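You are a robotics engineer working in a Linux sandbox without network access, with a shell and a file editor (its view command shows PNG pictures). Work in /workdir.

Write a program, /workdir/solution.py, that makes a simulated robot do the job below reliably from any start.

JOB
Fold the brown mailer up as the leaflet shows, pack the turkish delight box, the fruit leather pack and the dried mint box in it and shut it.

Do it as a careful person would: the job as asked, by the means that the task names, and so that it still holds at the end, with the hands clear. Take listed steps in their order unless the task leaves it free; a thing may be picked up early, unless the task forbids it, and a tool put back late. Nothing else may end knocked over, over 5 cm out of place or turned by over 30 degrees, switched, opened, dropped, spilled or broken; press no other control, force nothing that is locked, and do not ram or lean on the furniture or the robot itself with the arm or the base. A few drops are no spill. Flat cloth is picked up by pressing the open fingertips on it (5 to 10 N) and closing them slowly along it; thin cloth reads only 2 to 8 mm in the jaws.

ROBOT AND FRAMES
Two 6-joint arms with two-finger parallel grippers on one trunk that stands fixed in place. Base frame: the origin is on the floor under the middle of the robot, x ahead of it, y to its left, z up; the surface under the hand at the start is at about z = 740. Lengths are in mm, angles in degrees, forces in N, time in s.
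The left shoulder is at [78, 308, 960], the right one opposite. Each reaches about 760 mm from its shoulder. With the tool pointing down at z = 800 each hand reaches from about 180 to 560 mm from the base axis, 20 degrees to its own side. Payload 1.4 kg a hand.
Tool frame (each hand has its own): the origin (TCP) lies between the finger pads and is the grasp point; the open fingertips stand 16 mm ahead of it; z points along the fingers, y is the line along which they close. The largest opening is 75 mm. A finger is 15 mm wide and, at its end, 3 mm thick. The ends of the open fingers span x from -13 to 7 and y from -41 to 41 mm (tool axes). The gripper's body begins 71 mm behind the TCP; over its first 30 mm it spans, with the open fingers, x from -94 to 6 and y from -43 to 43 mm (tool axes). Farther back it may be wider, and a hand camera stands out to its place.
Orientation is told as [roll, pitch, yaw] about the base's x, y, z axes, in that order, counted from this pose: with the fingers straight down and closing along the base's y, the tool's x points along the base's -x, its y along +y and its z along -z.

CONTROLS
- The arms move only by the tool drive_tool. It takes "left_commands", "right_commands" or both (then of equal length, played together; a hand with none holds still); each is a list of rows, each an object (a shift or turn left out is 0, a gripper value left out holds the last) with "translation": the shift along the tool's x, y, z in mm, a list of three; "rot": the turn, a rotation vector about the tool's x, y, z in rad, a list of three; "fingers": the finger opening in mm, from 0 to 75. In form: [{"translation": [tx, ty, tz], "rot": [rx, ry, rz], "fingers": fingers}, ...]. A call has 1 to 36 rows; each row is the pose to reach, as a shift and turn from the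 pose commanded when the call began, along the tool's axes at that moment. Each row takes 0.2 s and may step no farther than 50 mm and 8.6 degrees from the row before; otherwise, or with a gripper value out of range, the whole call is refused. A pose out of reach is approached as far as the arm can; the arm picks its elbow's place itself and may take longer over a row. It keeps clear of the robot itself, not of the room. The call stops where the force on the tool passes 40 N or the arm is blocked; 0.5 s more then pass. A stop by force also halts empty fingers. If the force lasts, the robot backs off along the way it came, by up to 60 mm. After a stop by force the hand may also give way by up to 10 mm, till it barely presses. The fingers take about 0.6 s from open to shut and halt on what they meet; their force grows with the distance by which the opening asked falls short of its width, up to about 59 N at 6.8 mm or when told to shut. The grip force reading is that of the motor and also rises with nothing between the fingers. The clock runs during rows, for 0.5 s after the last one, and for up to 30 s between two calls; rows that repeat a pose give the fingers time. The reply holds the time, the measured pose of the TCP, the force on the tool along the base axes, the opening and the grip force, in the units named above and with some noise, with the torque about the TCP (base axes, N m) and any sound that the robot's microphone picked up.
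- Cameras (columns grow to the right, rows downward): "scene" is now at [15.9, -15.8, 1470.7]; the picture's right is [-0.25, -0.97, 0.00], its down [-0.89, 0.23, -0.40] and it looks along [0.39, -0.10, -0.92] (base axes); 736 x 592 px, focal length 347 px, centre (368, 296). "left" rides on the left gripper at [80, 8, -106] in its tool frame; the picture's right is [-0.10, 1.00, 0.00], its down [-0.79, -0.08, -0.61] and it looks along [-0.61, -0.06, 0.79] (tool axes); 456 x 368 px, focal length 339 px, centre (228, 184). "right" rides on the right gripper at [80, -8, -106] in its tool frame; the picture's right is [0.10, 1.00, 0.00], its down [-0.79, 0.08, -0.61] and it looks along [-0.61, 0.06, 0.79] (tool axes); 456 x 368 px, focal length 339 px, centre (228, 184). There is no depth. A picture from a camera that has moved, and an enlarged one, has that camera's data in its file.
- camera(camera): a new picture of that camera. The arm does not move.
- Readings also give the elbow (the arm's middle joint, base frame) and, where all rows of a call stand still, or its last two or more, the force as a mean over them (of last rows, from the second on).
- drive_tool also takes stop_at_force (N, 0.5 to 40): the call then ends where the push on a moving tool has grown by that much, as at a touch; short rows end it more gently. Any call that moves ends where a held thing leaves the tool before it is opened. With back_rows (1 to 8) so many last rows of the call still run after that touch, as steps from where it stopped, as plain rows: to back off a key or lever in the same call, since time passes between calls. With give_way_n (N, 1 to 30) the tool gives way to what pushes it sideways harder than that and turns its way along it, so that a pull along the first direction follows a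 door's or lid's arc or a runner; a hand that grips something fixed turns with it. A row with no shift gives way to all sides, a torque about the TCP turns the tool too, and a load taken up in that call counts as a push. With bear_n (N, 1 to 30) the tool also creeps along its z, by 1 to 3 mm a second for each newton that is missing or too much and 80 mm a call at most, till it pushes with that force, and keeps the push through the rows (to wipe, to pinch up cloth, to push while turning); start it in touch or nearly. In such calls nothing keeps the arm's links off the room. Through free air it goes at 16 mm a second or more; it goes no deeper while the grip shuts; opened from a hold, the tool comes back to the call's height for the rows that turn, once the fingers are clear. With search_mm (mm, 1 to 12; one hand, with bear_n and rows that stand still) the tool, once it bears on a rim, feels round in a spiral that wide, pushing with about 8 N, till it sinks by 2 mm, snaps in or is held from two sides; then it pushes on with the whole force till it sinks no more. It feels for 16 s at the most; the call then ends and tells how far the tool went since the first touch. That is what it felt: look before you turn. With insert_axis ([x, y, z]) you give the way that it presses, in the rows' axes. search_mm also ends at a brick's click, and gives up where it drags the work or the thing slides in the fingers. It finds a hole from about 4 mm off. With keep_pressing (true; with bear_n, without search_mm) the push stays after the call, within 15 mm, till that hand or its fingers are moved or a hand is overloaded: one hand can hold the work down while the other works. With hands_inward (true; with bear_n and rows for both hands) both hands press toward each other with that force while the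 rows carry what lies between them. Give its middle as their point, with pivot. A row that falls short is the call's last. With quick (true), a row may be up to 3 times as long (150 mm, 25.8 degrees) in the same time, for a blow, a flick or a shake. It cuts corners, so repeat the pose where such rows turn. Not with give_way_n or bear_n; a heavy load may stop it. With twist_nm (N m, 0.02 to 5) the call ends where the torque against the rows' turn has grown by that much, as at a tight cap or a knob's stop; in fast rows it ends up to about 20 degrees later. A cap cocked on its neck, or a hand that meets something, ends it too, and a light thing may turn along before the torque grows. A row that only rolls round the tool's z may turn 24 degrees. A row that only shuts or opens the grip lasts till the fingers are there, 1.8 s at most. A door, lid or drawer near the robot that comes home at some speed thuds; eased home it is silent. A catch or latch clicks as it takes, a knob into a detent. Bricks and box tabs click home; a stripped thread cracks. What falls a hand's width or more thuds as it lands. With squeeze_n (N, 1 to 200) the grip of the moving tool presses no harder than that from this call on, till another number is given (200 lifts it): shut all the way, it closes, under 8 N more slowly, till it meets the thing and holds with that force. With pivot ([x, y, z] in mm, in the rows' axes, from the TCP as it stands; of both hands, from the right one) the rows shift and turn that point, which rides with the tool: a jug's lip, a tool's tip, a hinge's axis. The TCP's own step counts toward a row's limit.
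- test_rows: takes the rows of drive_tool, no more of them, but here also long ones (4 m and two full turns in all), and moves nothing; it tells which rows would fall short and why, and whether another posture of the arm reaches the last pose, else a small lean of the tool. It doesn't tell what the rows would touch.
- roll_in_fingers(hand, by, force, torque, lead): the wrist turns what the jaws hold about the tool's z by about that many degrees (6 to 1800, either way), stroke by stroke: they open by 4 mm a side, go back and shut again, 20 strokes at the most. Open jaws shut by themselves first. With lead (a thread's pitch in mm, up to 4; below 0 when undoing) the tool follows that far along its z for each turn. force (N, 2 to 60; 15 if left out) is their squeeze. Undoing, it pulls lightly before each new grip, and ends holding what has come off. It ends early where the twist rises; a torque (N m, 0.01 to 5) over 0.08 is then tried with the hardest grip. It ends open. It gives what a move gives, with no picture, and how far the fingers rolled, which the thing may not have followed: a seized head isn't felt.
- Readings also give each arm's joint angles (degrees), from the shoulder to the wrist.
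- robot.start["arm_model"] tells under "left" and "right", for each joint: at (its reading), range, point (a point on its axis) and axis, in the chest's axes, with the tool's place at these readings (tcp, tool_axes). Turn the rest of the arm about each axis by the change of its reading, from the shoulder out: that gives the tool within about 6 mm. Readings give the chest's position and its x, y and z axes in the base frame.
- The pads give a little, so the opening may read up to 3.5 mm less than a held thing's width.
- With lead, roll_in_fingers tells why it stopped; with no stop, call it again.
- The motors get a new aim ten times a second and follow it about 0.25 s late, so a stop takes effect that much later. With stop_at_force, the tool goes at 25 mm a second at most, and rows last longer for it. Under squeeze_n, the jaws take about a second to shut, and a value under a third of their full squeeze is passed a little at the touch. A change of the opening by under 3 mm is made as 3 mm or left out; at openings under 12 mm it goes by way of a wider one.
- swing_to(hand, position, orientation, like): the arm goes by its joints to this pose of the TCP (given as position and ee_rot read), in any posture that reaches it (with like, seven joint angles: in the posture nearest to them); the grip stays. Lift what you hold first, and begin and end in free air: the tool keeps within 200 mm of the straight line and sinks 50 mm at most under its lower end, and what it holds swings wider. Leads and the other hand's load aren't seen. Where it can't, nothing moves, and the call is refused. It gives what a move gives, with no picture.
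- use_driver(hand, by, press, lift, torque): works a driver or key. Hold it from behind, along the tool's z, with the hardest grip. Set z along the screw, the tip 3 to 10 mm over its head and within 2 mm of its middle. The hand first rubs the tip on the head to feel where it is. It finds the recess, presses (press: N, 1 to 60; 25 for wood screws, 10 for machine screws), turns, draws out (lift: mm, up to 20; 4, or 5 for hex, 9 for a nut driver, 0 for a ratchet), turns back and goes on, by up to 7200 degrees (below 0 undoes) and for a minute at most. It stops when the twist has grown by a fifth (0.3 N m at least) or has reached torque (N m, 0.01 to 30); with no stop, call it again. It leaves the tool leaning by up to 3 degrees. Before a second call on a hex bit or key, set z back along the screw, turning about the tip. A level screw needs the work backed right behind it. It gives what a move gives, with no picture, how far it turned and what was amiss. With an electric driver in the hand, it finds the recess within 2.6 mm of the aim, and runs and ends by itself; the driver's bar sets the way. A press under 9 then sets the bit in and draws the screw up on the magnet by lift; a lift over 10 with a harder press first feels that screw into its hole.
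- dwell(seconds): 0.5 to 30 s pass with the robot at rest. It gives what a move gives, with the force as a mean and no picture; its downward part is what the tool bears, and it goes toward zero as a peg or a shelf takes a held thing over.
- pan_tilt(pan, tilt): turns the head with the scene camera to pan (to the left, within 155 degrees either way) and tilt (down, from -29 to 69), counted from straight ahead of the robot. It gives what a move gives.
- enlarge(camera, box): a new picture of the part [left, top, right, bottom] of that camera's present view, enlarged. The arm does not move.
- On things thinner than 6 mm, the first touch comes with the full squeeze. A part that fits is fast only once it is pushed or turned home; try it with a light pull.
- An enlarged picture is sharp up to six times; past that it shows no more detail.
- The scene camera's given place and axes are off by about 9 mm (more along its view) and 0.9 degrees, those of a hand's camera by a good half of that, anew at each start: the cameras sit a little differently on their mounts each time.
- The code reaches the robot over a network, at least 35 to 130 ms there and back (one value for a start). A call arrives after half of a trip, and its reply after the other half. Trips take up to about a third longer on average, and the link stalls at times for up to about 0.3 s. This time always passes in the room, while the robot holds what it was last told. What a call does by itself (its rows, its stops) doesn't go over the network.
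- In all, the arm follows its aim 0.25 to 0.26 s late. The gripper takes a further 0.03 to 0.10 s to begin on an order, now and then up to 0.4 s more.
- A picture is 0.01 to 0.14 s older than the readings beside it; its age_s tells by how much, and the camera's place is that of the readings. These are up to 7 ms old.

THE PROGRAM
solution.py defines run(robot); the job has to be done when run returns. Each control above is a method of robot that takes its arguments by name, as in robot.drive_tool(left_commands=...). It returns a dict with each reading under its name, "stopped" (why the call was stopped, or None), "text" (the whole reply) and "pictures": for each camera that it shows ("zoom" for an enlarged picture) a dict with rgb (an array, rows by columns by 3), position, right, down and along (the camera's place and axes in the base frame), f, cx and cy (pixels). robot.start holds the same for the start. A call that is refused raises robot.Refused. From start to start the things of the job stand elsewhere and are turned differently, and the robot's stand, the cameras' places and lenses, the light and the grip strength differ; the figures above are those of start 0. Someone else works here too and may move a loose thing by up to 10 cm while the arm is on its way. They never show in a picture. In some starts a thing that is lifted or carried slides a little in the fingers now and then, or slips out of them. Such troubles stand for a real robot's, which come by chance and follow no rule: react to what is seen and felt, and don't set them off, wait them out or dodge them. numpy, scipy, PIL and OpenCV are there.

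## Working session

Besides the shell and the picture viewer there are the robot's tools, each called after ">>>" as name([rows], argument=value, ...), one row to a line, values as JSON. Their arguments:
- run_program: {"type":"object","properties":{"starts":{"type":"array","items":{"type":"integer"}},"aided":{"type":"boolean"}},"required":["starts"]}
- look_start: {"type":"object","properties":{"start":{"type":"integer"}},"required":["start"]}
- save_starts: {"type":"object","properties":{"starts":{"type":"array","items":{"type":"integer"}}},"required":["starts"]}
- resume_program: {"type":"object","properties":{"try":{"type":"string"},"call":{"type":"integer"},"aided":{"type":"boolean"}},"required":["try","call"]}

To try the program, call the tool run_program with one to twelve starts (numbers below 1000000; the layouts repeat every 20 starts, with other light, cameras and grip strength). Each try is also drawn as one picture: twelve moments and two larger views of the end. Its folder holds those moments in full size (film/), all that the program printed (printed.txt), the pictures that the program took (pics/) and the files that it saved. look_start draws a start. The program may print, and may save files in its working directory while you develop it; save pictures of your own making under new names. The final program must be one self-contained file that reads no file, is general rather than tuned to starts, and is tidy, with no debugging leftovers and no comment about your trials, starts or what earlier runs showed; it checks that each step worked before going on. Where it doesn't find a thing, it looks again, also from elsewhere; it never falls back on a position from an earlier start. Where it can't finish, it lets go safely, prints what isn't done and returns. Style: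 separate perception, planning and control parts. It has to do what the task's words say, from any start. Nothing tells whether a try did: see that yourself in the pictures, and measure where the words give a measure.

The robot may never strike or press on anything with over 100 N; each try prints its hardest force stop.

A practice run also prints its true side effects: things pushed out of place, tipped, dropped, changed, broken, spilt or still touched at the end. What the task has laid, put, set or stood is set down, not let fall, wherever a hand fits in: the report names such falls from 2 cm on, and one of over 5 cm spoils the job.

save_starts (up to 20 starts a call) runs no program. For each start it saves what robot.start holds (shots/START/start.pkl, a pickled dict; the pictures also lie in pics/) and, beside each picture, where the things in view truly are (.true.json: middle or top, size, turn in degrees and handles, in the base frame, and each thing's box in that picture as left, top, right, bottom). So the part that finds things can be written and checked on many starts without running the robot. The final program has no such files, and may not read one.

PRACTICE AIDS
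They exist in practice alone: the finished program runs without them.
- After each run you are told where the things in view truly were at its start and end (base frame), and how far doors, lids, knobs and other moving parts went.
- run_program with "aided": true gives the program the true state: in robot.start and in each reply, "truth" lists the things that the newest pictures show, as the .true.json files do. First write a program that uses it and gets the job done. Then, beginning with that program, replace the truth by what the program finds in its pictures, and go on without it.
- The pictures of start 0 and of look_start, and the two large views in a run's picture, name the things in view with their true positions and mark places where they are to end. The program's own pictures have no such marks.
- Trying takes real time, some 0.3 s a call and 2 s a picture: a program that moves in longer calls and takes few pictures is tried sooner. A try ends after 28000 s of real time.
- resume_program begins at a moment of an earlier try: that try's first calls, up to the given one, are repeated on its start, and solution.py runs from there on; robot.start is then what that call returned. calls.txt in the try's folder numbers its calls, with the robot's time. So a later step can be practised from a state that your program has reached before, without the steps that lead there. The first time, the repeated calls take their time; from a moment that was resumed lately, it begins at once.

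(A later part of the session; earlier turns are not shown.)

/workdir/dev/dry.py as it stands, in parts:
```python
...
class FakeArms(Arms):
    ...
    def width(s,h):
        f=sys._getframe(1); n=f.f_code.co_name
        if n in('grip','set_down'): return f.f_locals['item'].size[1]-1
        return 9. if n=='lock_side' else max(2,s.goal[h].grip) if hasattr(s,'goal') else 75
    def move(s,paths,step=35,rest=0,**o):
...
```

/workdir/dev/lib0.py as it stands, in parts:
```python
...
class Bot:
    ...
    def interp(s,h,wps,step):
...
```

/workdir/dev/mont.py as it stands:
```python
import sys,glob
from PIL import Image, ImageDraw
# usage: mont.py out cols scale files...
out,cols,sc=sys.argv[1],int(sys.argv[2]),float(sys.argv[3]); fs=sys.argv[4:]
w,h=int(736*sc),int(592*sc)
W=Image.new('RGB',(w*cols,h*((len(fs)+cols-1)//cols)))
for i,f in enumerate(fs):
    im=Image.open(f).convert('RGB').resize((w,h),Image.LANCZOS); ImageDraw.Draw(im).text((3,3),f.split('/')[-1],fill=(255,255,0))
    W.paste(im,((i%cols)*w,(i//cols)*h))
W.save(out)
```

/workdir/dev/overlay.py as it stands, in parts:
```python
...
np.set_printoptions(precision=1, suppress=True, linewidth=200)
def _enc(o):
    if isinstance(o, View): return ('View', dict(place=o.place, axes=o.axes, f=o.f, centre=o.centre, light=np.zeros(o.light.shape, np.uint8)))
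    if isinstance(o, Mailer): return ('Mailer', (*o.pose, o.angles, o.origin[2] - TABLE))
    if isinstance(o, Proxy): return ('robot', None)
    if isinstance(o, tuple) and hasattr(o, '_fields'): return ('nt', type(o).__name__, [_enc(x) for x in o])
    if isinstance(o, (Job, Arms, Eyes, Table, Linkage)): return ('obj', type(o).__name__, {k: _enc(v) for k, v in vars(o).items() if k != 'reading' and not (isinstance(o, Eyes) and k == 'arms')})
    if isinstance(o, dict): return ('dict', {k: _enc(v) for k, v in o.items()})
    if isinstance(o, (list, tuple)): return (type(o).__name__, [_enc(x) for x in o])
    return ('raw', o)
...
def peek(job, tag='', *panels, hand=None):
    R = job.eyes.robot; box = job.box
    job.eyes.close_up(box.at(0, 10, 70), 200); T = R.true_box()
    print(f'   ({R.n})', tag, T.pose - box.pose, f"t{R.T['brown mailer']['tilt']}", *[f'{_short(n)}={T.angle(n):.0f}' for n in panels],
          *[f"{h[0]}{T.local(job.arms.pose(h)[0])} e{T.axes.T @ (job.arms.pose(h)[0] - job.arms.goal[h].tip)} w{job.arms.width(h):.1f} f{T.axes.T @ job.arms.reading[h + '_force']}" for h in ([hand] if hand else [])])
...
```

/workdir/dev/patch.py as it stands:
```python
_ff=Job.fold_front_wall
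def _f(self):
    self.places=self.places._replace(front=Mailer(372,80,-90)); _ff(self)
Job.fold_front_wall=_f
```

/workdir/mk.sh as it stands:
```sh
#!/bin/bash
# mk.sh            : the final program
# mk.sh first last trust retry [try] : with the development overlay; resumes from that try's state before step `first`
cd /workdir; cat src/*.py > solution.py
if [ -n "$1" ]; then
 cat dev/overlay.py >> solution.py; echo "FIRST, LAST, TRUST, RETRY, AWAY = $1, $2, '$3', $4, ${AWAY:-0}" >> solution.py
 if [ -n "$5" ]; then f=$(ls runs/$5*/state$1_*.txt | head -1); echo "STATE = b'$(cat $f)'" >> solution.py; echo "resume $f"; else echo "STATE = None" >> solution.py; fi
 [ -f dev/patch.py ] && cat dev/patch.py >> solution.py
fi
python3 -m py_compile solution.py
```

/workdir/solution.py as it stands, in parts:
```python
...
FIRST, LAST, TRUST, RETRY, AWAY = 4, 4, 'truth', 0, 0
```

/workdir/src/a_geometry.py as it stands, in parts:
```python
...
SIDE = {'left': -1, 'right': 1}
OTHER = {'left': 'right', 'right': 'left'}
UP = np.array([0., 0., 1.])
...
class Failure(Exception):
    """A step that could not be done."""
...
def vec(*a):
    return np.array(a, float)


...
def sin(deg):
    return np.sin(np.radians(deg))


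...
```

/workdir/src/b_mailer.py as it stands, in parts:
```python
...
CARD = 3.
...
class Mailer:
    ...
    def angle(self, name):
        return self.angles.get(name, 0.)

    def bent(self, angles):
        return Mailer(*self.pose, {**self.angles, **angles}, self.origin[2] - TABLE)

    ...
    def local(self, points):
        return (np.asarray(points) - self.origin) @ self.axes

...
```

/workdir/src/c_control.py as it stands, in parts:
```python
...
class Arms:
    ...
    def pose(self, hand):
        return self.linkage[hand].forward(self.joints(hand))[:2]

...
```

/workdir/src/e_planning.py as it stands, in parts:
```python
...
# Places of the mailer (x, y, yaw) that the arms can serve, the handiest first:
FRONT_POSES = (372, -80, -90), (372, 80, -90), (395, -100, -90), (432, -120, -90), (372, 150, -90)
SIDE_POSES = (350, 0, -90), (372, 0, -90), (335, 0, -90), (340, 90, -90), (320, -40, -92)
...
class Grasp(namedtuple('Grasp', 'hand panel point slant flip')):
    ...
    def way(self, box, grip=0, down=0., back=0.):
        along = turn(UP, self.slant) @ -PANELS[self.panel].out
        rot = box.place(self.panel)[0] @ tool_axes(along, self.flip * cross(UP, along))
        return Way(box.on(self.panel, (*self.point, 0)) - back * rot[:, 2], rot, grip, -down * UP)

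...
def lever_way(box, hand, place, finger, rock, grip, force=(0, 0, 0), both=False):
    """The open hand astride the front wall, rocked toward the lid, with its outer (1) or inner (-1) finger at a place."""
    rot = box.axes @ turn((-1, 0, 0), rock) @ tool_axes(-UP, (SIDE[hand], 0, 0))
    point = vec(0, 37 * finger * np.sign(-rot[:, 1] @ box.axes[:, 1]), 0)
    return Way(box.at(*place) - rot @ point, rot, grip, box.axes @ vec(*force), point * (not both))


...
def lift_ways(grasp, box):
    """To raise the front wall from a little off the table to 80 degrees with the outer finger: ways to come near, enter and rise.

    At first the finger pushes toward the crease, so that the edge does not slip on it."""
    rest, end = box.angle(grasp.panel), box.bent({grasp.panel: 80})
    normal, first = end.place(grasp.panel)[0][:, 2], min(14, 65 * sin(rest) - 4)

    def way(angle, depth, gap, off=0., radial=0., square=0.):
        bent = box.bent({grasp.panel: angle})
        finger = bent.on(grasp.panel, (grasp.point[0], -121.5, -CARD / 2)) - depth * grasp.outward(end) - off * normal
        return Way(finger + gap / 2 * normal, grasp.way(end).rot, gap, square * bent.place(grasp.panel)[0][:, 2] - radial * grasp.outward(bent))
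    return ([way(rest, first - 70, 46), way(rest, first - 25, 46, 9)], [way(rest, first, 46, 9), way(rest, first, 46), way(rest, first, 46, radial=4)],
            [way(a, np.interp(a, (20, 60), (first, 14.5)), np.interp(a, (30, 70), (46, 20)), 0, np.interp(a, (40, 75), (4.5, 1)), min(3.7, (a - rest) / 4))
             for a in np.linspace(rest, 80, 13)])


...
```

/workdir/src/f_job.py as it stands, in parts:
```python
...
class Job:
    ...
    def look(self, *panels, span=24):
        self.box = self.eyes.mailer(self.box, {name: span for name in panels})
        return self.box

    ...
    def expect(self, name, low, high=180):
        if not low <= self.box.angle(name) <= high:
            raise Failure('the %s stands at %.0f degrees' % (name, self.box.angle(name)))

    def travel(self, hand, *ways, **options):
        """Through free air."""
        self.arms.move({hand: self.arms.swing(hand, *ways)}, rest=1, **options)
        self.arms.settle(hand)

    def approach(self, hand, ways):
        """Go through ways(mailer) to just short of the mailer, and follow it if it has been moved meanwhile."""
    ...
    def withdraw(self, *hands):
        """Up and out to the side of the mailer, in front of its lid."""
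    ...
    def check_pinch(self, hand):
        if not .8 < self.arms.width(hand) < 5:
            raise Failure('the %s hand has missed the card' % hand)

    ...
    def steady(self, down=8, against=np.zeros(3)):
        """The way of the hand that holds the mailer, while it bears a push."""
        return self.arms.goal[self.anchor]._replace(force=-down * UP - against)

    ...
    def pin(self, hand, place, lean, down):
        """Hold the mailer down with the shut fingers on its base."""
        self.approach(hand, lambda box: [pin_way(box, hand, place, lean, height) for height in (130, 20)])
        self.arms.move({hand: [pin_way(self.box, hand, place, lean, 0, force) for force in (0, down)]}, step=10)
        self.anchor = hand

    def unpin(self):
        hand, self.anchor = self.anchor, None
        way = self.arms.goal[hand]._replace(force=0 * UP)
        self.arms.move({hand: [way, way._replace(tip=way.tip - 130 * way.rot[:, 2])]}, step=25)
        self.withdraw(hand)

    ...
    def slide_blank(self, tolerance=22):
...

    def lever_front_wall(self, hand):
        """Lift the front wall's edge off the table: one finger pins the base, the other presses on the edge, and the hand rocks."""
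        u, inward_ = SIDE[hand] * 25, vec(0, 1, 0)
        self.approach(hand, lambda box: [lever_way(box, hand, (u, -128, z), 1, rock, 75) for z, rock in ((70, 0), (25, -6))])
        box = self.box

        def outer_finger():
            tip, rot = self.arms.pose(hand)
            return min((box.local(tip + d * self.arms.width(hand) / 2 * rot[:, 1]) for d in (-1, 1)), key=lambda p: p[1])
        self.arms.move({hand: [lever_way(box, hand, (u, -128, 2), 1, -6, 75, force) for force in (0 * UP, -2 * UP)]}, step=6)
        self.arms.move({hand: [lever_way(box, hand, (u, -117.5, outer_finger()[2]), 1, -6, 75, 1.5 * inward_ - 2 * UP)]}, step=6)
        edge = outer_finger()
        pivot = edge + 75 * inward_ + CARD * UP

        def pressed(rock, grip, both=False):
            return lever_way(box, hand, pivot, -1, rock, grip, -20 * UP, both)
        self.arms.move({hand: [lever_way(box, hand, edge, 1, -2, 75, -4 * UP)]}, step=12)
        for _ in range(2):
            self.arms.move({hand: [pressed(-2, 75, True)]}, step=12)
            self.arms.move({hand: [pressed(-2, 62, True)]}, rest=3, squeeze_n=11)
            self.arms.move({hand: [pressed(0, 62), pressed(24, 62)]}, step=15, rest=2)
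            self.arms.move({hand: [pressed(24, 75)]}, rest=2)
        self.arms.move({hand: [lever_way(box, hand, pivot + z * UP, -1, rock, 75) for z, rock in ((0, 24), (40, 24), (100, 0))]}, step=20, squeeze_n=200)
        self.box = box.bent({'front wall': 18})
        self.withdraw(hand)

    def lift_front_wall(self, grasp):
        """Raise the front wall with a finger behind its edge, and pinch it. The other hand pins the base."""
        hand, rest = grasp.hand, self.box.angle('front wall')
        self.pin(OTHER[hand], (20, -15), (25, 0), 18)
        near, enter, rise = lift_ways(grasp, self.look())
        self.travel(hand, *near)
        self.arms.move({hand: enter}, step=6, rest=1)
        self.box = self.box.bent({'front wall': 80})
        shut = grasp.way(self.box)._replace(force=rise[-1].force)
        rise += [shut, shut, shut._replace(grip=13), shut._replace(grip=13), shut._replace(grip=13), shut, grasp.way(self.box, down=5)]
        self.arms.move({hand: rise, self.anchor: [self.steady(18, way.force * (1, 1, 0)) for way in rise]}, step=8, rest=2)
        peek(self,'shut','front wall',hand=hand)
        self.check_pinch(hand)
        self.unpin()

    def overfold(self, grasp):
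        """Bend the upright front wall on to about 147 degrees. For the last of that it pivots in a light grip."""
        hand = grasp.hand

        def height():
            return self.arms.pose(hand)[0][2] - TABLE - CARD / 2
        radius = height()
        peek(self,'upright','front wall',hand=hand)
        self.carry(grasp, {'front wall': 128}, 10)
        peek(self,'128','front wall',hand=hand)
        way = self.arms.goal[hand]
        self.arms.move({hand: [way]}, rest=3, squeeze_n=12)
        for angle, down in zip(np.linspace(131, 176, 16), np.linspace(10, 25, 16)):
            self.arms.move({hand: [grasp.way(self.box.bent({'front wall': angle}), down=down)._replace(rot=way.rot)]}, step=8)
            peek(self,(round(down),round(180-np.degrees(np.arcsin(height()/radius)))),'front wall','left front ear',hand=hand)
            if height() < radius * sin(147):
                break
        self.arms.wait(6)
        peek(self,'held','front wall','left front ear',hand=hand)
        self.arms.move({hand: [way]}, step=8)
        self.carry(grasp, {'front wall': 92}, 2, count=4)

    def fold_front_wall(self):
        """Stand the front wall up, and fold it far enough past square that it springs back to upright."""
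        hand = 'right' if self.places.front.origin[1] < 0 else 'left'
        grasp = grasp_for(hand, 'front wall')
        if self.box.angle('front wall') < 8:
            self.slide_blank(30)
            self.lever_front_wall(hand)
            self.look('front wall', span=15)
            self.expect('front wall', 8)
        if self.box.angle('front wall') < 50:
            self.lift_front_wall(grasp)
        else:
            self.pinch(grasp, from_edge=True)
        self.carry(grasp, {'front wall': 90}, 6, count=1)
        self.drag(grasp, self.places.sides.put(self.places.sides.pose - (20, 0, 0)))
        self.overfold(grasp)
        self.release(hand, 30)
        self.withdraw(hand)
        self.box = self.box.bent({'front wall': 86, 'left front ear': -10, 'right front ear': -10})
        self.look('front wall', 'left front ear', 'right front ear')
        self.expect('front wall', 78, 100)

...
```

>>> resume_program(try="runs/084_start0", call=157, aided=true)

```text
start 0: the program ran to its end; ended at 358 s after 37 calls; force stops 0; side effects: parcel is still touched; picture: runs/091_start0/film.png
truly, at the start (base frame, mm): brown mailer middle [317.0, -238.0, 741.0], turned -83.0 degrees; turkish delight box middle [453.0, 137.0, 751.0], turned -158.0 degrees; brown mailer inside top [321.0, -238.0, 743.0], turned -83.0 degrees; fruit leather pack middle [398.0, -13.0, 749.0], turned 68.0 degrees; dried mint box middle [286.0, 123.0, 749.0], turned -118.0 degrees; brown mailer front wall middle [229.0, -248.0, 741.0], turned to 0.0 degrees (shut 90.0, open 0.0); brown mailer back wall middle [406.0, -228.0, 741.0], turned to -0.0 degrees (shut 90.0, open 0.0); brown mailer right outer wall middle [332.0, -363.0, 741.0], turned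 to -0.0 degrees (shut 90.0, open 0.0); brown mailer left outer wall middle [302.0, -113.0, 741.0], turned to -0.0 degrees (shut 90.0, open 0.0); brown mailer right front ear middle [244.0, -363.0, 741.0], turned to -0.0 degrees (shut 90.0, open 0.0); brown mailer left front ear middle [217.0, -134.0, 741.0], turned to -0.0 degrees (shut 90.0, open 0.0); brown mailer right back ear middle [418.0, -342.0, 741.0], turned to 0.0 degrees (shut 90.0, open 0.0); brown mailer left back ear middle [391.0, -114.0, 741.0], turned to 0.0 degrees (shut 90.0, open 0.0); brown mailer right wall top middle [336.0, -399.0, 741.0], turned to 0.0 degrees (shut 90.0, open 0.0); brown mailer left wall top middle [298.0, -77.0, 741.0], turned to 0.0 degrees (shut 90.0, open 0.0); brown mailer lid middle [492.0, -218.0, 741.0], turned to -0.0 degrees (shut 90.0, open 0.0)
truly, at the end (base frame, mm): brown mailer middle [392.0, 94.0, 741.0], turned -93.0 degrees; brown mailer inside top [396.0, 94.0, 743.0], turned -93.0 degrees; fruit leather pack middle [319.0, 415.0, 749.0], turned 88.0 degrees; dried mint box middle [402.0, 398.0, 749.0], turned -92.0 degrees; brown mailer front wall middle [303.0, 99.0, 746.0], turned to 7.9 degrees (shut 90.0, open 0.0); brown mailer left front ear middle [311.0, 214.0, 746.0], turned to 0.0 degrees (shut 90.0, open 0.0); brown mailer right outer wall middle [385.0, -32.0, 742.0], turned to 0.1 degrees (shut 90.0, open 0.0); brown mailer back wall middle [481.0, 89.0, 742.0], turned to 0.0 degrees (shut 90.0, open 0.0); brown mailer right front ear middle [298.0, -16.0, 746.0], turned to 0.0 degrees (shut 90.0, open 0.0); brown mailer left outer wall middle [399.0, 220.0, 742.0], turned to 0.0 degrees (shut 90.0, open 0.0); brown mailer right wall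 top middle [383.0, -67.0, 742.0], turned to -0.0 degrees (shut 90.0, open 0.0); brown mailer right back ear middle [473.0, -26.0, 742.0], turned to 0.1 degrees (shut 90.0, open 0.0); brown mailer left wall top middle [401.0, 256.0, 742.0], turned to -0.0 degrees (shut 90.0, open 0.0); brown mailer right inner wall middle [381.0, -103.0, 742.0], turned to 0.0 degrees (shut 90.0, open 0.0); brown mailer left back ear middle [486.0, 204.0, 742.0], turned to 0.1 degrees (shut 90.0, open 0.0); brown mailer left inner wall middle [403.0, 291.0, 742.0], turned to 0.0 degrees (shut 90.0, open 0.0)
truly, parts that move: brown mailer front wall turns from 90 (shut) to 0 (open) degrees: 0 at the start, 0 to 8.2 on the way, 7.9 at the end; brown mailer back wall turns from 90 (shut) to 0 (open) degrees: -0 at the start, -0 to -0 on the way, 0 at the end; brown mailer right outer wall turns from 90 (shut) to 0 (open) degrees: -0 at the start, -0 to 0.2 on the way, 0.1 at the end; brown mailer left outer wall turns from 90 (shut) to 0 (open) degrees: -0 at the start, -0 to 0.1 on the way, 0 at the end; brown mailer right front ear turns from 90 (shut) to 0 (open) degrees: -0 at the start, -0 to -0 on the way, 0 at the end; brown mailer left front ear turns from 90 (shut) to 0 (open) degrees: -0 at the start, -0 to -0 on the way, 0 at the end; brown mailer right back ear turns from 90 (shut) to 0 (open) degrees: 0 at the start, 0 to 0.1 on the way, 0.1 at the end; brown mailer left back ear turns from 90 (shut) to 0 (open) degrees: 0 at the start, 0 to 0.1 on the way, 0.1 at the end
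4 fold the front wall t=277
  [162] slide_blank:1478<fold_front_wall:1569<_f:1898 [414.6  74.5 -91.1] t0 
  [171] approach:1232<lever_front_wall:1504<fold_front_wall:1570 [384.7  78.6 -90.1] t0 
  [185] fold_front_wall:1571<_f:1898 [389.7  78.6 -90.1] t0 F=8 
  [187] approach:1232<pin:1328<lift_front_wall:1530 [389.7  78.6 -90.1] t0 
  [189] lift_front_wall:1531<fold_front_wall:1574<_f:1898 [389.7  78.6 -90.1] t0 
   (193) shut [ 7. -1. -3.] t0 F=8 l[-35.6 -78.   51.9] e[-8.5 -4.2  0.6] w0.0 f[ 0.7  0.7 -0.1]
FAILED the left hand has missed the card  ['_f:1898', 'fold_front_wall:1574', 'lift_front_wall:1539']
```

```bash
cd /workdir; python3 - <<'E'
p='/workdir/src/f_job.py'; s=open(p).read()
a=s.index('    def lever_front_wall'); b=s.index('    def overfold')
s=s[:a]+'''    def lever_front_wall(self, hand):
        """Bend the front wall's edge off the table: one finger pins the base, the other presses on the edge, and the hand rocks.

        Tells whether the edge stayed on the finger to the end."""
        u, away = SIDE[hand] * 25, vec(0, 1, 0)
        self.approach(hand, lambda box: [lever_way(box, hand, (u, -128, z), 1, rock, 75) for z, rock in ((70, 0), (30, -6))])
        box = self.box

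        def outer_finger():
            tip, rot = self.arms.pose(hand)
            return min((box.local(tip + d * self.arms.width(hand) / 2 * rot[:, 1]) for d in (-1, 1)), key=lambda p: p[1])

        def pressed(rock, grip, both=False):
            return lever_way(box, hand, pivot, -1, rock, grip, -21 * UP, both)
        self.arms.move({hand: [lever_way(box, hand, (u, -128, 2), 1, -6, 75, force) for force in (0 * UP, -2 * UP)]}, step=6)
        self.arms.move({hand: [lever_way(box, hand, (u, -119, outer_finger()[2]), 1, -6, 75, 1.5 * away - 2 * UP)]}, step=6)
        edge = outer_finger()
        pivot = edge + 75 * away + CARD * UP
        self.arms.move({hand: [lever_way(box, hand, edge, 1, -2, 75, -4 * UP), pressed(-2, 75, True)]}, step=12)
        self.arms.move({hand: [pressed(-2, 50, True)]}, rest=3, squeeze_n=10)
        w=self.arms.width(hand)
        self.arms.move({hand: [pressed(0, 50), pressed(24, 50)]}, step=15, rest=4)
        held = self.arms.width(hand) > 56
        peek(self,('rocked',w),'front wall',hand=hand)
        self.arms.move({hand: [lever_way(box, hand, pivot + z * UP, -1, rock, 75) for z, rock in ((0, 24), (30, 24), (70, 0))]}, step=20, squeeze_n=200)
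        self.box = box.bent({'front wall': .635 * box.angle('front wall') + 9})
        return held

    def lift_front_wall(self, grasp):
        """Raise the front wall with a finger behind its edge, and pinch it. The other hand pins the base."""
        hand = grasp.hand

        def pinned(ways, **options):
            self.arms.move({hand: ways, self.anchor: [self.steady(21, way.force * (1, 1, 0)) for way in ways]}, **options)
        self.pin(OTHER[hand], (20, -15), (25, 0), 21)
        near, enter, rise = lift_ways(grasp, self.look())
        self.travel(hand, *near)
        self.arms.move({hand: enter}, step=6, rest=1)
        peek(self,'enter','front wall',hand=hand)
        pinned(rise, step=8)
        peek(self,'rise','front wall',hand=hand)
        self.box = self.box.bent({'front wall': 80})
        shut = grasp.way(self.box)._replace(force=rise[-1].force)
        pinned([shut] * 3 + [shut._replace(grip=13)] * 4 + [shut, grasp.way(self.box, down=5)], step=8, rest=2)
        peek(self,'shut','front wall',hand=hand)
        self.check_pinch(hand)
        self.unpin()

'''+s[b:]
s=s.replace('''        if self.box.angle('front wall') < 8:
            self.slide_blank(30)
            self.lever_front_wall(hand)
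            self.look('front wall', span=15)
            self.expect('front wall', 8)
''','''        if self.box.angle('front wall') < 13:
            self.slide_blank(30)
            self.lever_front_wall(hand)
            if not any(self.lever_front_wall(hand) for _ in range(3)):
                raise Failure('the front wall slips off the finger')
            self.withdraw(hand)
''')
open(p,'w').write(s)
p='/workdir/src/e_planning.py'; s=open(p).read()
s=s.replace("return ([way(rest, first - 70, 46), way(rest, first - 25, 46, 9)], [way(rest, first, 46, 9), way(rest, first, 46), way(rest, first, 46, radial=4)],","return ([way(rest, first - 70, 52), way(rest, first - 25, 52, 9)], [way(rest, first, 52, 9), way(rest, first, 52)],")
s=s.replace("np.interp(a, (30, 70), (46, 20)), 0, np.interp(a, (40, 75), (4.5, 1))","np.interp(a, (30, 70), (52, 20)), 0, np.interp(a, (40, 75), (4, 1))").replace("65 * sin(rest) - 4)","65 * sin(rest) - 2)")
s=s.replace("FRONT_POSES = (372, -80, -90), (372, 80, -90), (395, -100, -90), (432, -120, -90), (372, 150, -90)","FRONT_POSES = (362, -80, -90), (362, 80, -90), (390, -100, -90), (425, -120, -90), (362, 150, -90)")
open(p,'w').write(s)
E
sed -i 's/372,80/362,80/' dev/patch.py; ./mk.sh 4 4 truth 0 084_start0
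```

```text
resume runs/084_start0/state4_157.txt
```

>>> resume_program(try="runs/084_start0", call=157, aided=true)

```text
start 0: the program ran to its end; ended at 343 s after 32 calls; force stops 1, the hardest at 40 N; side effects: parcel front is still touched; picture: runs/092_start0/film.png
truly, at the start (base frame, mm): brown mailer middle [317.0, -238.0, 741.0], turned -83.0 degrees; turkish delight box middle [453.0, 137.0, 751.0], turned -158.0 degrees; brown mailer inside top [321.0, -238.0, 743.0], turned -83.0 degrees; fruit leather pack middle [398.0, -13.0, 749.0], turned 68.0 degrees; dried mint box middle [286.0, 123.0, 749.0], turned -118.0 degrees; brown mailer front wall middle [229.0, -248.0, 741.0], turned to 0.0 degrees (shut 90.0, open 0.0); brown mailer back wall middle [406.0, -228.0, 741.0], turned to -0.0 degrees (shut 90.0, open 0.0); brown mailer right outer wall middle [332.0, -363.0, 741.0], turned to -0.0 degrees (shut 90.0, open 0.0); brown mailer left outer wall middle [302.0, -113.0, 741.0], turned to -0.0 degrees (shut 90.0, open 0.0); brown mailer right front ear middle [244.0, -363.0, 741.0], turned to -0.0 degrees (shut 90.0, open 0.0); brown mailer left front ear middle [217.0, -134.0, 741.0], turned to -0.0 degrees (shut 90.0, open 0.0); brown mailer right back ear middle [418.0, -342.0, 741.0], turned to 0.0 degrees (shut 90.0, open 0.0); brown mailer left back ear middle [391.0, -114.0, 741.0], turned to 0.0 degrees (shut 90.0, open 0.0); brown mailer right wall top middle [336.0, -399.0, 741.0], turned to 0.0 degrees (shut 90.0, open 0.0); brown mailer left wall top middle [298.0, -77.0, 741.0], turned to 0.0 degrees (shut 90.0, open 0.0); brown mailer lid middle [492.0, -218.0, 741.0], turned to -0.0 degrees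 (shut 90.0, open 0.0)
truly, at the end (base frame, mm): brown mailer middle [392.0, 92.0, 742.0], turned -90.0 degrees; fruit leather pack middle [319.0, 415.0, 749.0], turned 88.0 degrees; brown mailer front wall middle [304.0, 92.0, 748.0], turned to 10.9 degrees (shut 90.0, open 0.0); brown mailer left front ear middle [305.0, 207.0, 747.0], turned to 0.0 degrees (shut 90.0, open 0.0); brown mailer left outer wall middle [393.0, 218.0, 742.0], turned to 0.1 degrees (shut 90.0, open 0.0); brown mailer right front ear middle [304.0, -23.0, 747.0], turned to 0.0 degrees (shut 90.0, open 0.0); brown mailer left wall top middle [393.0, 254.0, 742.0], turned to 0.1 degrees (shut 90.0, open 0.0); brown mailer right outer wall middle [391.0, -34.0, 742.0], turned to 0.1 degrees (shut 90.0, open 0.0); brown mailer back wall middle [481.0, 91.0, 742.0], turned to -0.0 degrees (shut 90.0, open 0.0); brown mailer left inner wall middle [393.0, 289.0, 742.0], turned to 0.0 degrees (shut 90.0, open 0.0); brown mailer left back ear middle [480.0, 206.0, 742.0], turned to 0.0 degrees (shut 90.0, open 0.0); brown mailer right wall top middle [391.0, -70.0, 742.0], turned to 0.2 degrees (shut 90.0, open 0.0); brown mailer right back ear middle [479.0, -24.0, 742.0], turned to 0.0 degrees (shut 90.0, open 0.0); brown mailer right inner wall middle [391.0, -105.0, 742.0], turned to -0.0 degrees (shut 90.0, open 0.0); brown mailer lid middle [568.0, 91.0, 742.0], turned to 0.0 degrees (shut 90.0, open 0.0); brown mailer left lid wing middle [569.0, 197.0, 742.0], turned to 0.0 degrees (shut 90.0, open 0.0)
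truly, parts that move: brown mailer front wall turns from 90 (shut) to 0 (open) degrees: 0 at the start, 0 to 28.7 on the way, 10.9 at the end; brown mailer back wall turns from 90 (shut) to 0 (open) degrees: -0 at the start, -0 to -0 on the way, -0 at the end; brown mailer right outer wall turns from 90 (shut) to 0 (open) degrees: -0 at the start, -0 to 0.1 on the way, 0.1 at the end; brown mailer left outer wall turns from 90 (shut) to 0 (open) degrees: -0 at the start, -0 to 0.1 on the way, 0.1 at the end; brown mailer right front ear turns from 90 (shut) to 0 (open) degrees: -0 at the start, -0 to -0 on the way, 0 at the end; brown mailer left front ear turns from 90 (shut) to 0 (open) degrees: -0 at the start, -0 to -0 on the way, 0 at the end; brown mailer right back ear turns from 90 (shut) to 0 (open) degrees: 0 at the start, 0 to 0.1 on the way, 0 at the end; brown mailer left back ear turns from 90 (shut) to 0 (open) degrees: 0 at the start, 0 to 0 on the way, 0 at the end
4 fold the front wall t=277
  [162] slide_blank:1478<fold_front_wall:1576<_f:1906 [414.6  74.5 -91.1] t0 
  [171] approach:1232<lever_front_wall:1506<fold_front_wall:1577 [377.7  77.6 -91.1] t0 
   (177) ('rocked', 73.4) [ 7. -1.  1.] t0 F=29 l[-25.6 -83.3  17.6] e[ 0.1  0.5 -3.1] w69.5 f[-0.7 -1.2 18.5]
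  [180] approach:1232<lever_front_wall:1506<<genexpr>:1578 [384.6  76.6 -90.1] t0 
  [183] approach:1232<lever_front_wall:1506<<genexpr>:1578 [384.6  76.6 -90.1] t0 
   STOP 188 lever_front_wall:1522<<genexpr>:1578<fold_front_wall:1578 stopped in row 9 (left hand): the force on the tool passed its limit at 40 N (the readings are from after the 
FAILED stopped in row 9 (left hand): the force on the tool passed its limit at 40 N (the readings are from after the stop); the commanded pose is now the measured one  ['_f:1906', 'fold_front_wall:1578', '<genexpr>:1578']
```

```bash
cd /workdir; ls runs/092_start0 runs/092_start0/film; tail -8 runs/092_start0/calls.txt | cut -c1-300; python3 dev/mont.py tmp/a.png 3 0.6 $(ls runs/092_start0/film/* | tail -3) $(ls runs/092_start0/pics/*zoom.png | tail -3)
```

```text
runs/092_start0:
calls.txt
film
film.png
look0162.pkl
look0171.pkl
look0180.pkl
look0183.pkl
pics
printed.txt
solution.py

runs/092_start0/film:
00_276s.png
01_278s.png
02_278s.png
03_296s.png
04_296s.png
05_297s.png
06_297s.png
07_314s.png
08_314s.png
09_332s.png
10_332s.png
11_343s.png
182 329.9 s drive_tool
183 330.0 s enlarge
184 331.9 s drive_tool
185 332.8 s drive_tool
186 334.8 s drive_tool
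187 341.0 s drive_tool
188 343.2 s drive_tool
189 343.3 s enlarge
```

View /workdir/tmp/a.png

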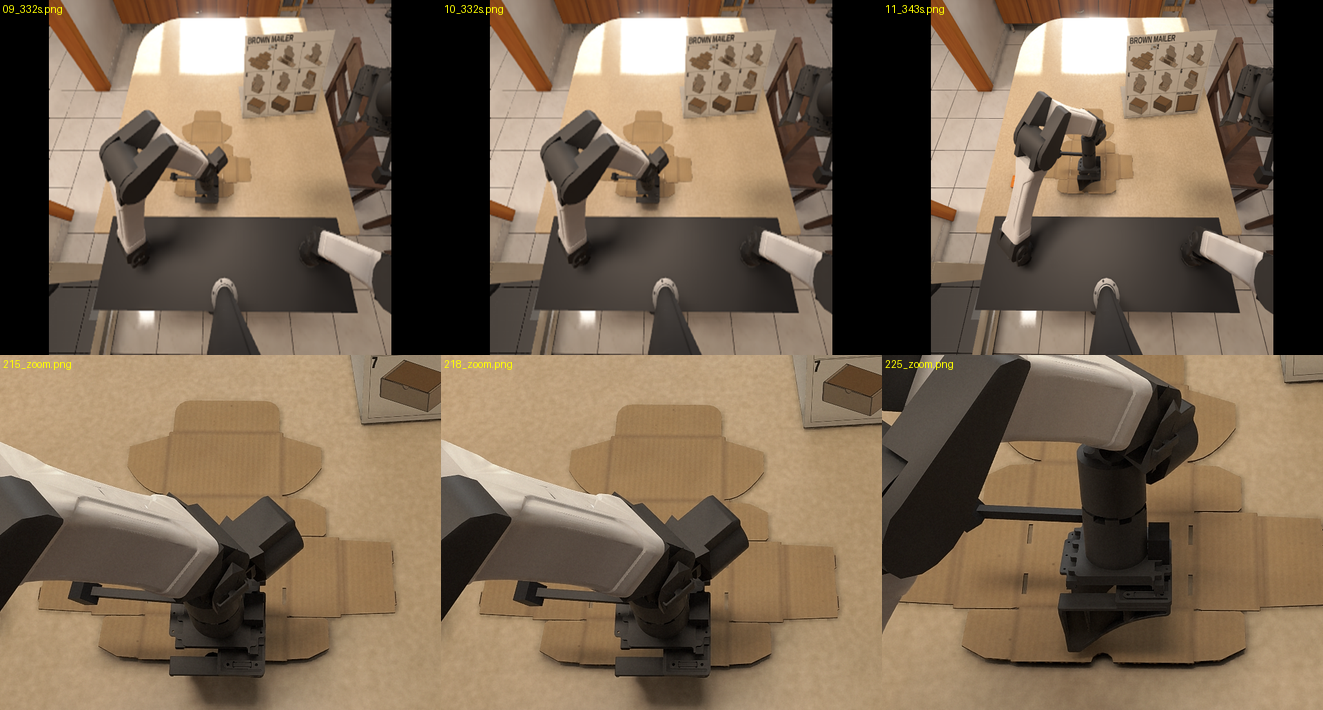

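```bash
cd /workdir; python3 - <<'E'
p='/workdir/src/f_job.py'; s=open(p).read()
s=s.replace("return lever_way(box, hand, pivot, -1, rock, grip, -21 * UP, both)","return lever_way(box, hand, pivot, -1, rock, grip, 2.5 * away - 21 * UP, both)")
s=s.replace("pressed(-2, 50, True)]}, rest=3, squeeze_n=10)","pressed(-2, 50, True)]}, rest=1, squeeze_n=7)")
open(p,'w').write(s)
E
./mk.sh 4 4 truth 0 084_start0
```

```text
resume runs/084_start0/state4_157.txt
```

>>> resume_program(try="runs/084_start0", call=157, aided=true)

```text
start 0: the program ran to its end; ended at 407 s after 79 calls; force stops 0; side effects: none; picture: runs/093_start0/film.png
truly, at the start (base frame, mm): brown mailer middle [317.0, -238.0, 741.0], turned -83.0 degrees; turkish delight box middle [453.0, 137.0, 751.0], turned -158.0 degrees; brown mailer inside top [321.0, -238.0, 743.0], turned -83.0 degrees; fruit leather pack middle [398.0, -13.0, 749.0], turned 68.0 degrees; dried mint box middle [286.0, 123.0, 749.0], turned -118.0 degrees; brown mailer front wall middle [229.0, -248.0, 741.0], turned to 0.0 degrees (shut 90.0, open 0.0); brown mailer back wall middle [406.0, -228.0, 741.0], turned to -0.0 degrees (shut 90.0, open 0.0); brown mailer right outer wall middle [332.0, -363.0, 741.0], turned to -0.0 degrees (shut 90.0, open 0.0); brown mailer left outer wall middle [302.0, -113.0, 741.0], turned to -0.0 degrees (shut 90.0, open 0.0); brown mailer right front ear middle [244.0, -363.0, 741.0], turned to -0.0 degrees (shut 90.0, open 0.0); brown mailer left front ear middle [217.0, -134.0, 741.0], turned to -0.0 degrees (shut 90.0, open 0.0); brown mailer right back ear middle [418.0, -342.0, 741.0], turned to 0.0 degrees (shut 90.0, open 0.0); brown mailer left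 back ear middle [391.0, -114.0, 741.0], turned to 0.0 degrees (shut 90.0, open 0.0); brown mailer right wall top middle [336.0, -399.0, 741.0], turned to 0.0 degrees (shut 90.0, open 0.0); brown mailer left wall top middle [298.0, -77.0, 741.0], turned to 0.0 degrees (shut 90.0, open 0.0); brown mailer lid middle [492.0, -218.0, 741.0], turned to -0.0 degrees (shut 90.0, open 0.0)
truly, at the end (base frame, mm): brown mailer middle [331.0, 13.0, 742.0], turned -90.0 degrees; turkish delight box middle [499.0, 417.0, 751.0], turned 88.0 degrees; brown mailer inside top [335.0, 13.0, 743.0], turned -90.0 degrees; fruit leather pack middle [319.0, 415.0, 749.0], turned 88.0 degrees; dried mint box middle [402.0, 398.0, 749.0], turned -92.0 degrees; brown mailer right front ear middle [268.0, -101.0, 772.0], turned to -7.6 degrees (shut 90.0, open 0.0); brown mailer right wall top middle [330.0, -149.0, 742.0], turned to 0.1 degrees (shut 90.0, open 0.0); brown mailer right inner wall middle [330.0, -184.0, 742.0], turned to -0.0 degrees (shut 90.0, open 0.0); brown mailer right outer wall middle [330.0, -113.0, 742.0], turned to -0.0 degrees (shut 90.0, open 0.0); brown mailer left inner wall middle [332.0, 210.0, 742.0], turned to 0.0 degrees (shut 90.0, open 0.0); brown mailer right back ear middle [418.0, -102.0, 742.0], turned to 0.1 degrees (shut 90.0, open 0.0); brown mailer left wall top middle [332.0, 175.0, 742.0], turned to 0.1 degrees (shut 90.0, open 0.0); brown mailer left front ear middle [270.0, 128.0, 772.0], turned to -7.6 degrees (shut 90.0, open 0.0); brown mailer left outer wall middle [331.0, 139.0, 742.0], turned to 0.0 degrees (shut 90.0, open 0.0); brown mailer front wall middle [272.0, 13.0, 774.0], turned to 86.4 degrees (shut 90.0, open 0.0);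 brown mailer right lid wing middle [507.0, -94.0, 742.0], turned to 0.0 degrees (shut 90.0, open 0.0)
truly, parts that move: brown mailer front wall turns from 90 (shut) to 0 (open) degrees: 0 at the start, 0 to 145.3 on the way, 86.4 at the end; brown mailer back wall turns from 90 (shut) to 0 (open) degrees: -0 at the start, -0 to -0 on the way, 0 at the end; brown mailer right outer wall turns from 90 (shut) to 0 (open) degrees: -0 at the start, -0 to 0.1 on the way, -0 at the end; brown mailer left outer wall turns from 90 (shut) to 0 (open) degrees: -0 at the start, -0 to 0.4 on the way, 0 at the end; brown mailer right front ear turns from 90 (shut) to 0 (open) degrees: -0 at the start, -19.9 to -0 on the way, -7.6 at the end; brown mailer left front ear turns from 90 (shut) to 0 (open) degrees: -0 at the start, -19.9 to -0 on the way, -7.6 at the end; brown mailer right back ear turns from 90 (shut) to 0 (open) degrees: 0 at the start, 0 to 0.1 on the way, 0.1 at the end; brown mailer left back ear turns from 90 (shut) to 0 (open) degrees: 0 at the start, 0 to 1.1 on the way, 1.1 at the end
4 fold the front wall t=277
  [162] slide_blank:1478<fold_front_wall:1576<_f:1906 [414.6  74.5 -91.1] t0 
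  [171] approach:1232<lever_front_wall:1506<fold_front_wall:1577 [377.7  77.6 -91.1] t0 
   (177) ('rocked', 68.0) [ 6. -1.  0.] t0 F=6 l[-25.7 -77.2  14.2] e[ 0.5  3.3 -5.8] w50.4 f[ 1.2 -1.2 17.3]
  [180] approach:1232<lever_front_wall:1506<<genexpr>:1578 [384.7  77.6 -91.1] t0 
   (186) ('rocked', 72.4) [ 1. -0.  0.] t0 F=35 l[-25.5 -82.8  17.6] e[ 0.3 -1.1 -2.5] w67.7 f[-0.  -2.9 17.3]
  [190] approach:1232<pin:1328<lift_front_wall:1535 [385.7  77.6 -91.1] t0 
  [192] lift_front_wall:1536<fold_front_wall:1582<_f:1906 [385.7  77.6 -91.1] t0 
   (195) enter [0. 0. 0.] t0 F=12 l[ -32.4 -101.     7.8] e[-2.4 -9.3  0.5] w51.8 f[-1.1 -2.8  7.5]
   (197) rise [ 5. -1. -2.] t0 F=75 l[-31.1 -61.3  53.9] e[-2.4  1.6  1.2] w21.2 f[-0.6 -4.3  1.3]
   (199) shut [ 5. -1. -2.] t0 F=78 l[-31.1 -68.6  52.4] e[-2.6  2.7  1.2] w2.5 f[1.2 0.9 3.4]
   (204) upright [ 9.6  0.6 -0.1] t0 F=88 l[-30.7 -60.3  54. ] e[-1.4  5.8  2. ] w2.5 f[-1.3  1.2 12.7]
   (206) 128 [11.6  0.6  0.9] t0 F=127 l[-31.1 -27.1  42.8] e[-1.1  9.4  1.5] w2.5 f[-1.   0.8  8.3]
   (209) (10, 131) [11.6  0.6  0.9] t0 F=129 lfe=0 l[-31.  -25.7  41.2] e[-1.1  8.8  1.6] w2.9 f[0.6 0.1 9.1]
   (211) (11, 133) [11.6  0.6  0.9] t0 F=131 lfe=0 l[-31.  -24.3  39.8] e[-1.   8.2  2. ] w3.2 f[-0.5  1.2 10.4]
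   (213) (12, 136) [11.6  0.6  0.9] t0 F=133 lfe=-0 l[-30.7 -22.9  38.1] e[-0.8  7.7  2.1] w3.6 f[ 0.3  1.4 10.9]
   (215) (13, 138) [11.6  0.6  0.9] t0 F=136 lfe=-1 l[-31.  -21.   36.4] e[-1.1  7.9  2.4] w4.0 f[ 0.4  0.2 12.3]
   (217) (14, 140) [11.6  0.6  0.9] t0 F=137 lfe=-3 l[-30.5 -20.1  35.4] e[-0.7  7.1  3.5] w4.3 f[ 0.5  1.3 13.3]
   (219) (15, 142) [11.6  0.6  0.9] t0 F=138 lfe=-4 l[-30.5 -19.4  34. ] e[-0.7  6.3  4.2] w4.7 f[-0.4  1.  14.8]
   (221) (16, 144) [11.6  0.6  0.9] t0 F=140 lfe=-7 l[-30.5 -18.3  32.4] e[-0.7  6.   4.9] w5.4 f[ 1.1  4.2 17.5]
   (223) (17, 145) [11.6  0.6  0.9] t0 F=141 lfe=-9 l[-30.7 -17.3  31.7] e[-1.   5.7  6.5] w5.8 f[ 1.1  0.8 16.9]
   (225) (18, 147) [11.6  0.6  0.9] t0 F=142 lfe=-12 l[-30.9 -16.8  30.2] e[-1.2  5.   7.3] w5.8 f[-0.1  1.2 19.8]
   (227) (19, 149) [11.6  0.6  0.9] t0 F=144 lfe=-16 l[-30.8 -15.9  28.9] e[-1.1  4.9  8.5] w6.5 f[-0.3  2.1 19.6]
   (229) held [11.6  0.6  0.9] t0 F=145 lfe=-20 l[-30.6 -15.3  27.9] e[-0.9  5.4  7.5] w6.5 f[ 0.2  2.2 18.2]
  [234] fold_front_wall:1591<_f:1906 [335.6  -3.4 -90.1] t0 F=86 lfe=-8 rfe=-8 
REACHED 4 t=406
```

```bash
cd /workdir; python3 - <<'E'
p='/workdir/src/f_job.py'; s=open(p).read()
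s=s.replace("            peek(self,(round(down),round(180-np.degrees(np.arcsin(height()/radius)))),'front wall','left front ear',hand=hand)\n","")
for t in ('128','upright','rise'): s=s.replace(f"        peek(self,'{t}','front wall',hand=hand)\n","")
s=s.replace("pose - (20, 0, 0)","pose - (10, 0, 0)")
open(p,'w').write(s)
p='/workdir/src/e_planning.py'; s=open(p).read()
s=s.replace("65 * sin(rest) - 2)","65 * sin(rest) - 4)"); open(p,'w').write(s)
p='/workdir/dev/overlay.py'; s=open(p).read()
s=s.replace("def _enc(o):","""_print = print
def print(*a, **k):
    with open('log.txt', 'a') as f: _print(*a, file=f)
    if not AWAY or str(a[0]).startswith(('FAILED', 'REACHED', 'Could', 'The ', 'Not')): _print(*a)
def _enc(o):""",1)
open(p,'w').write(s)
E
rm dev/patch.py
AWAY=1 ./mk.sh 0 8 check 0
```

```text
(no output)
```

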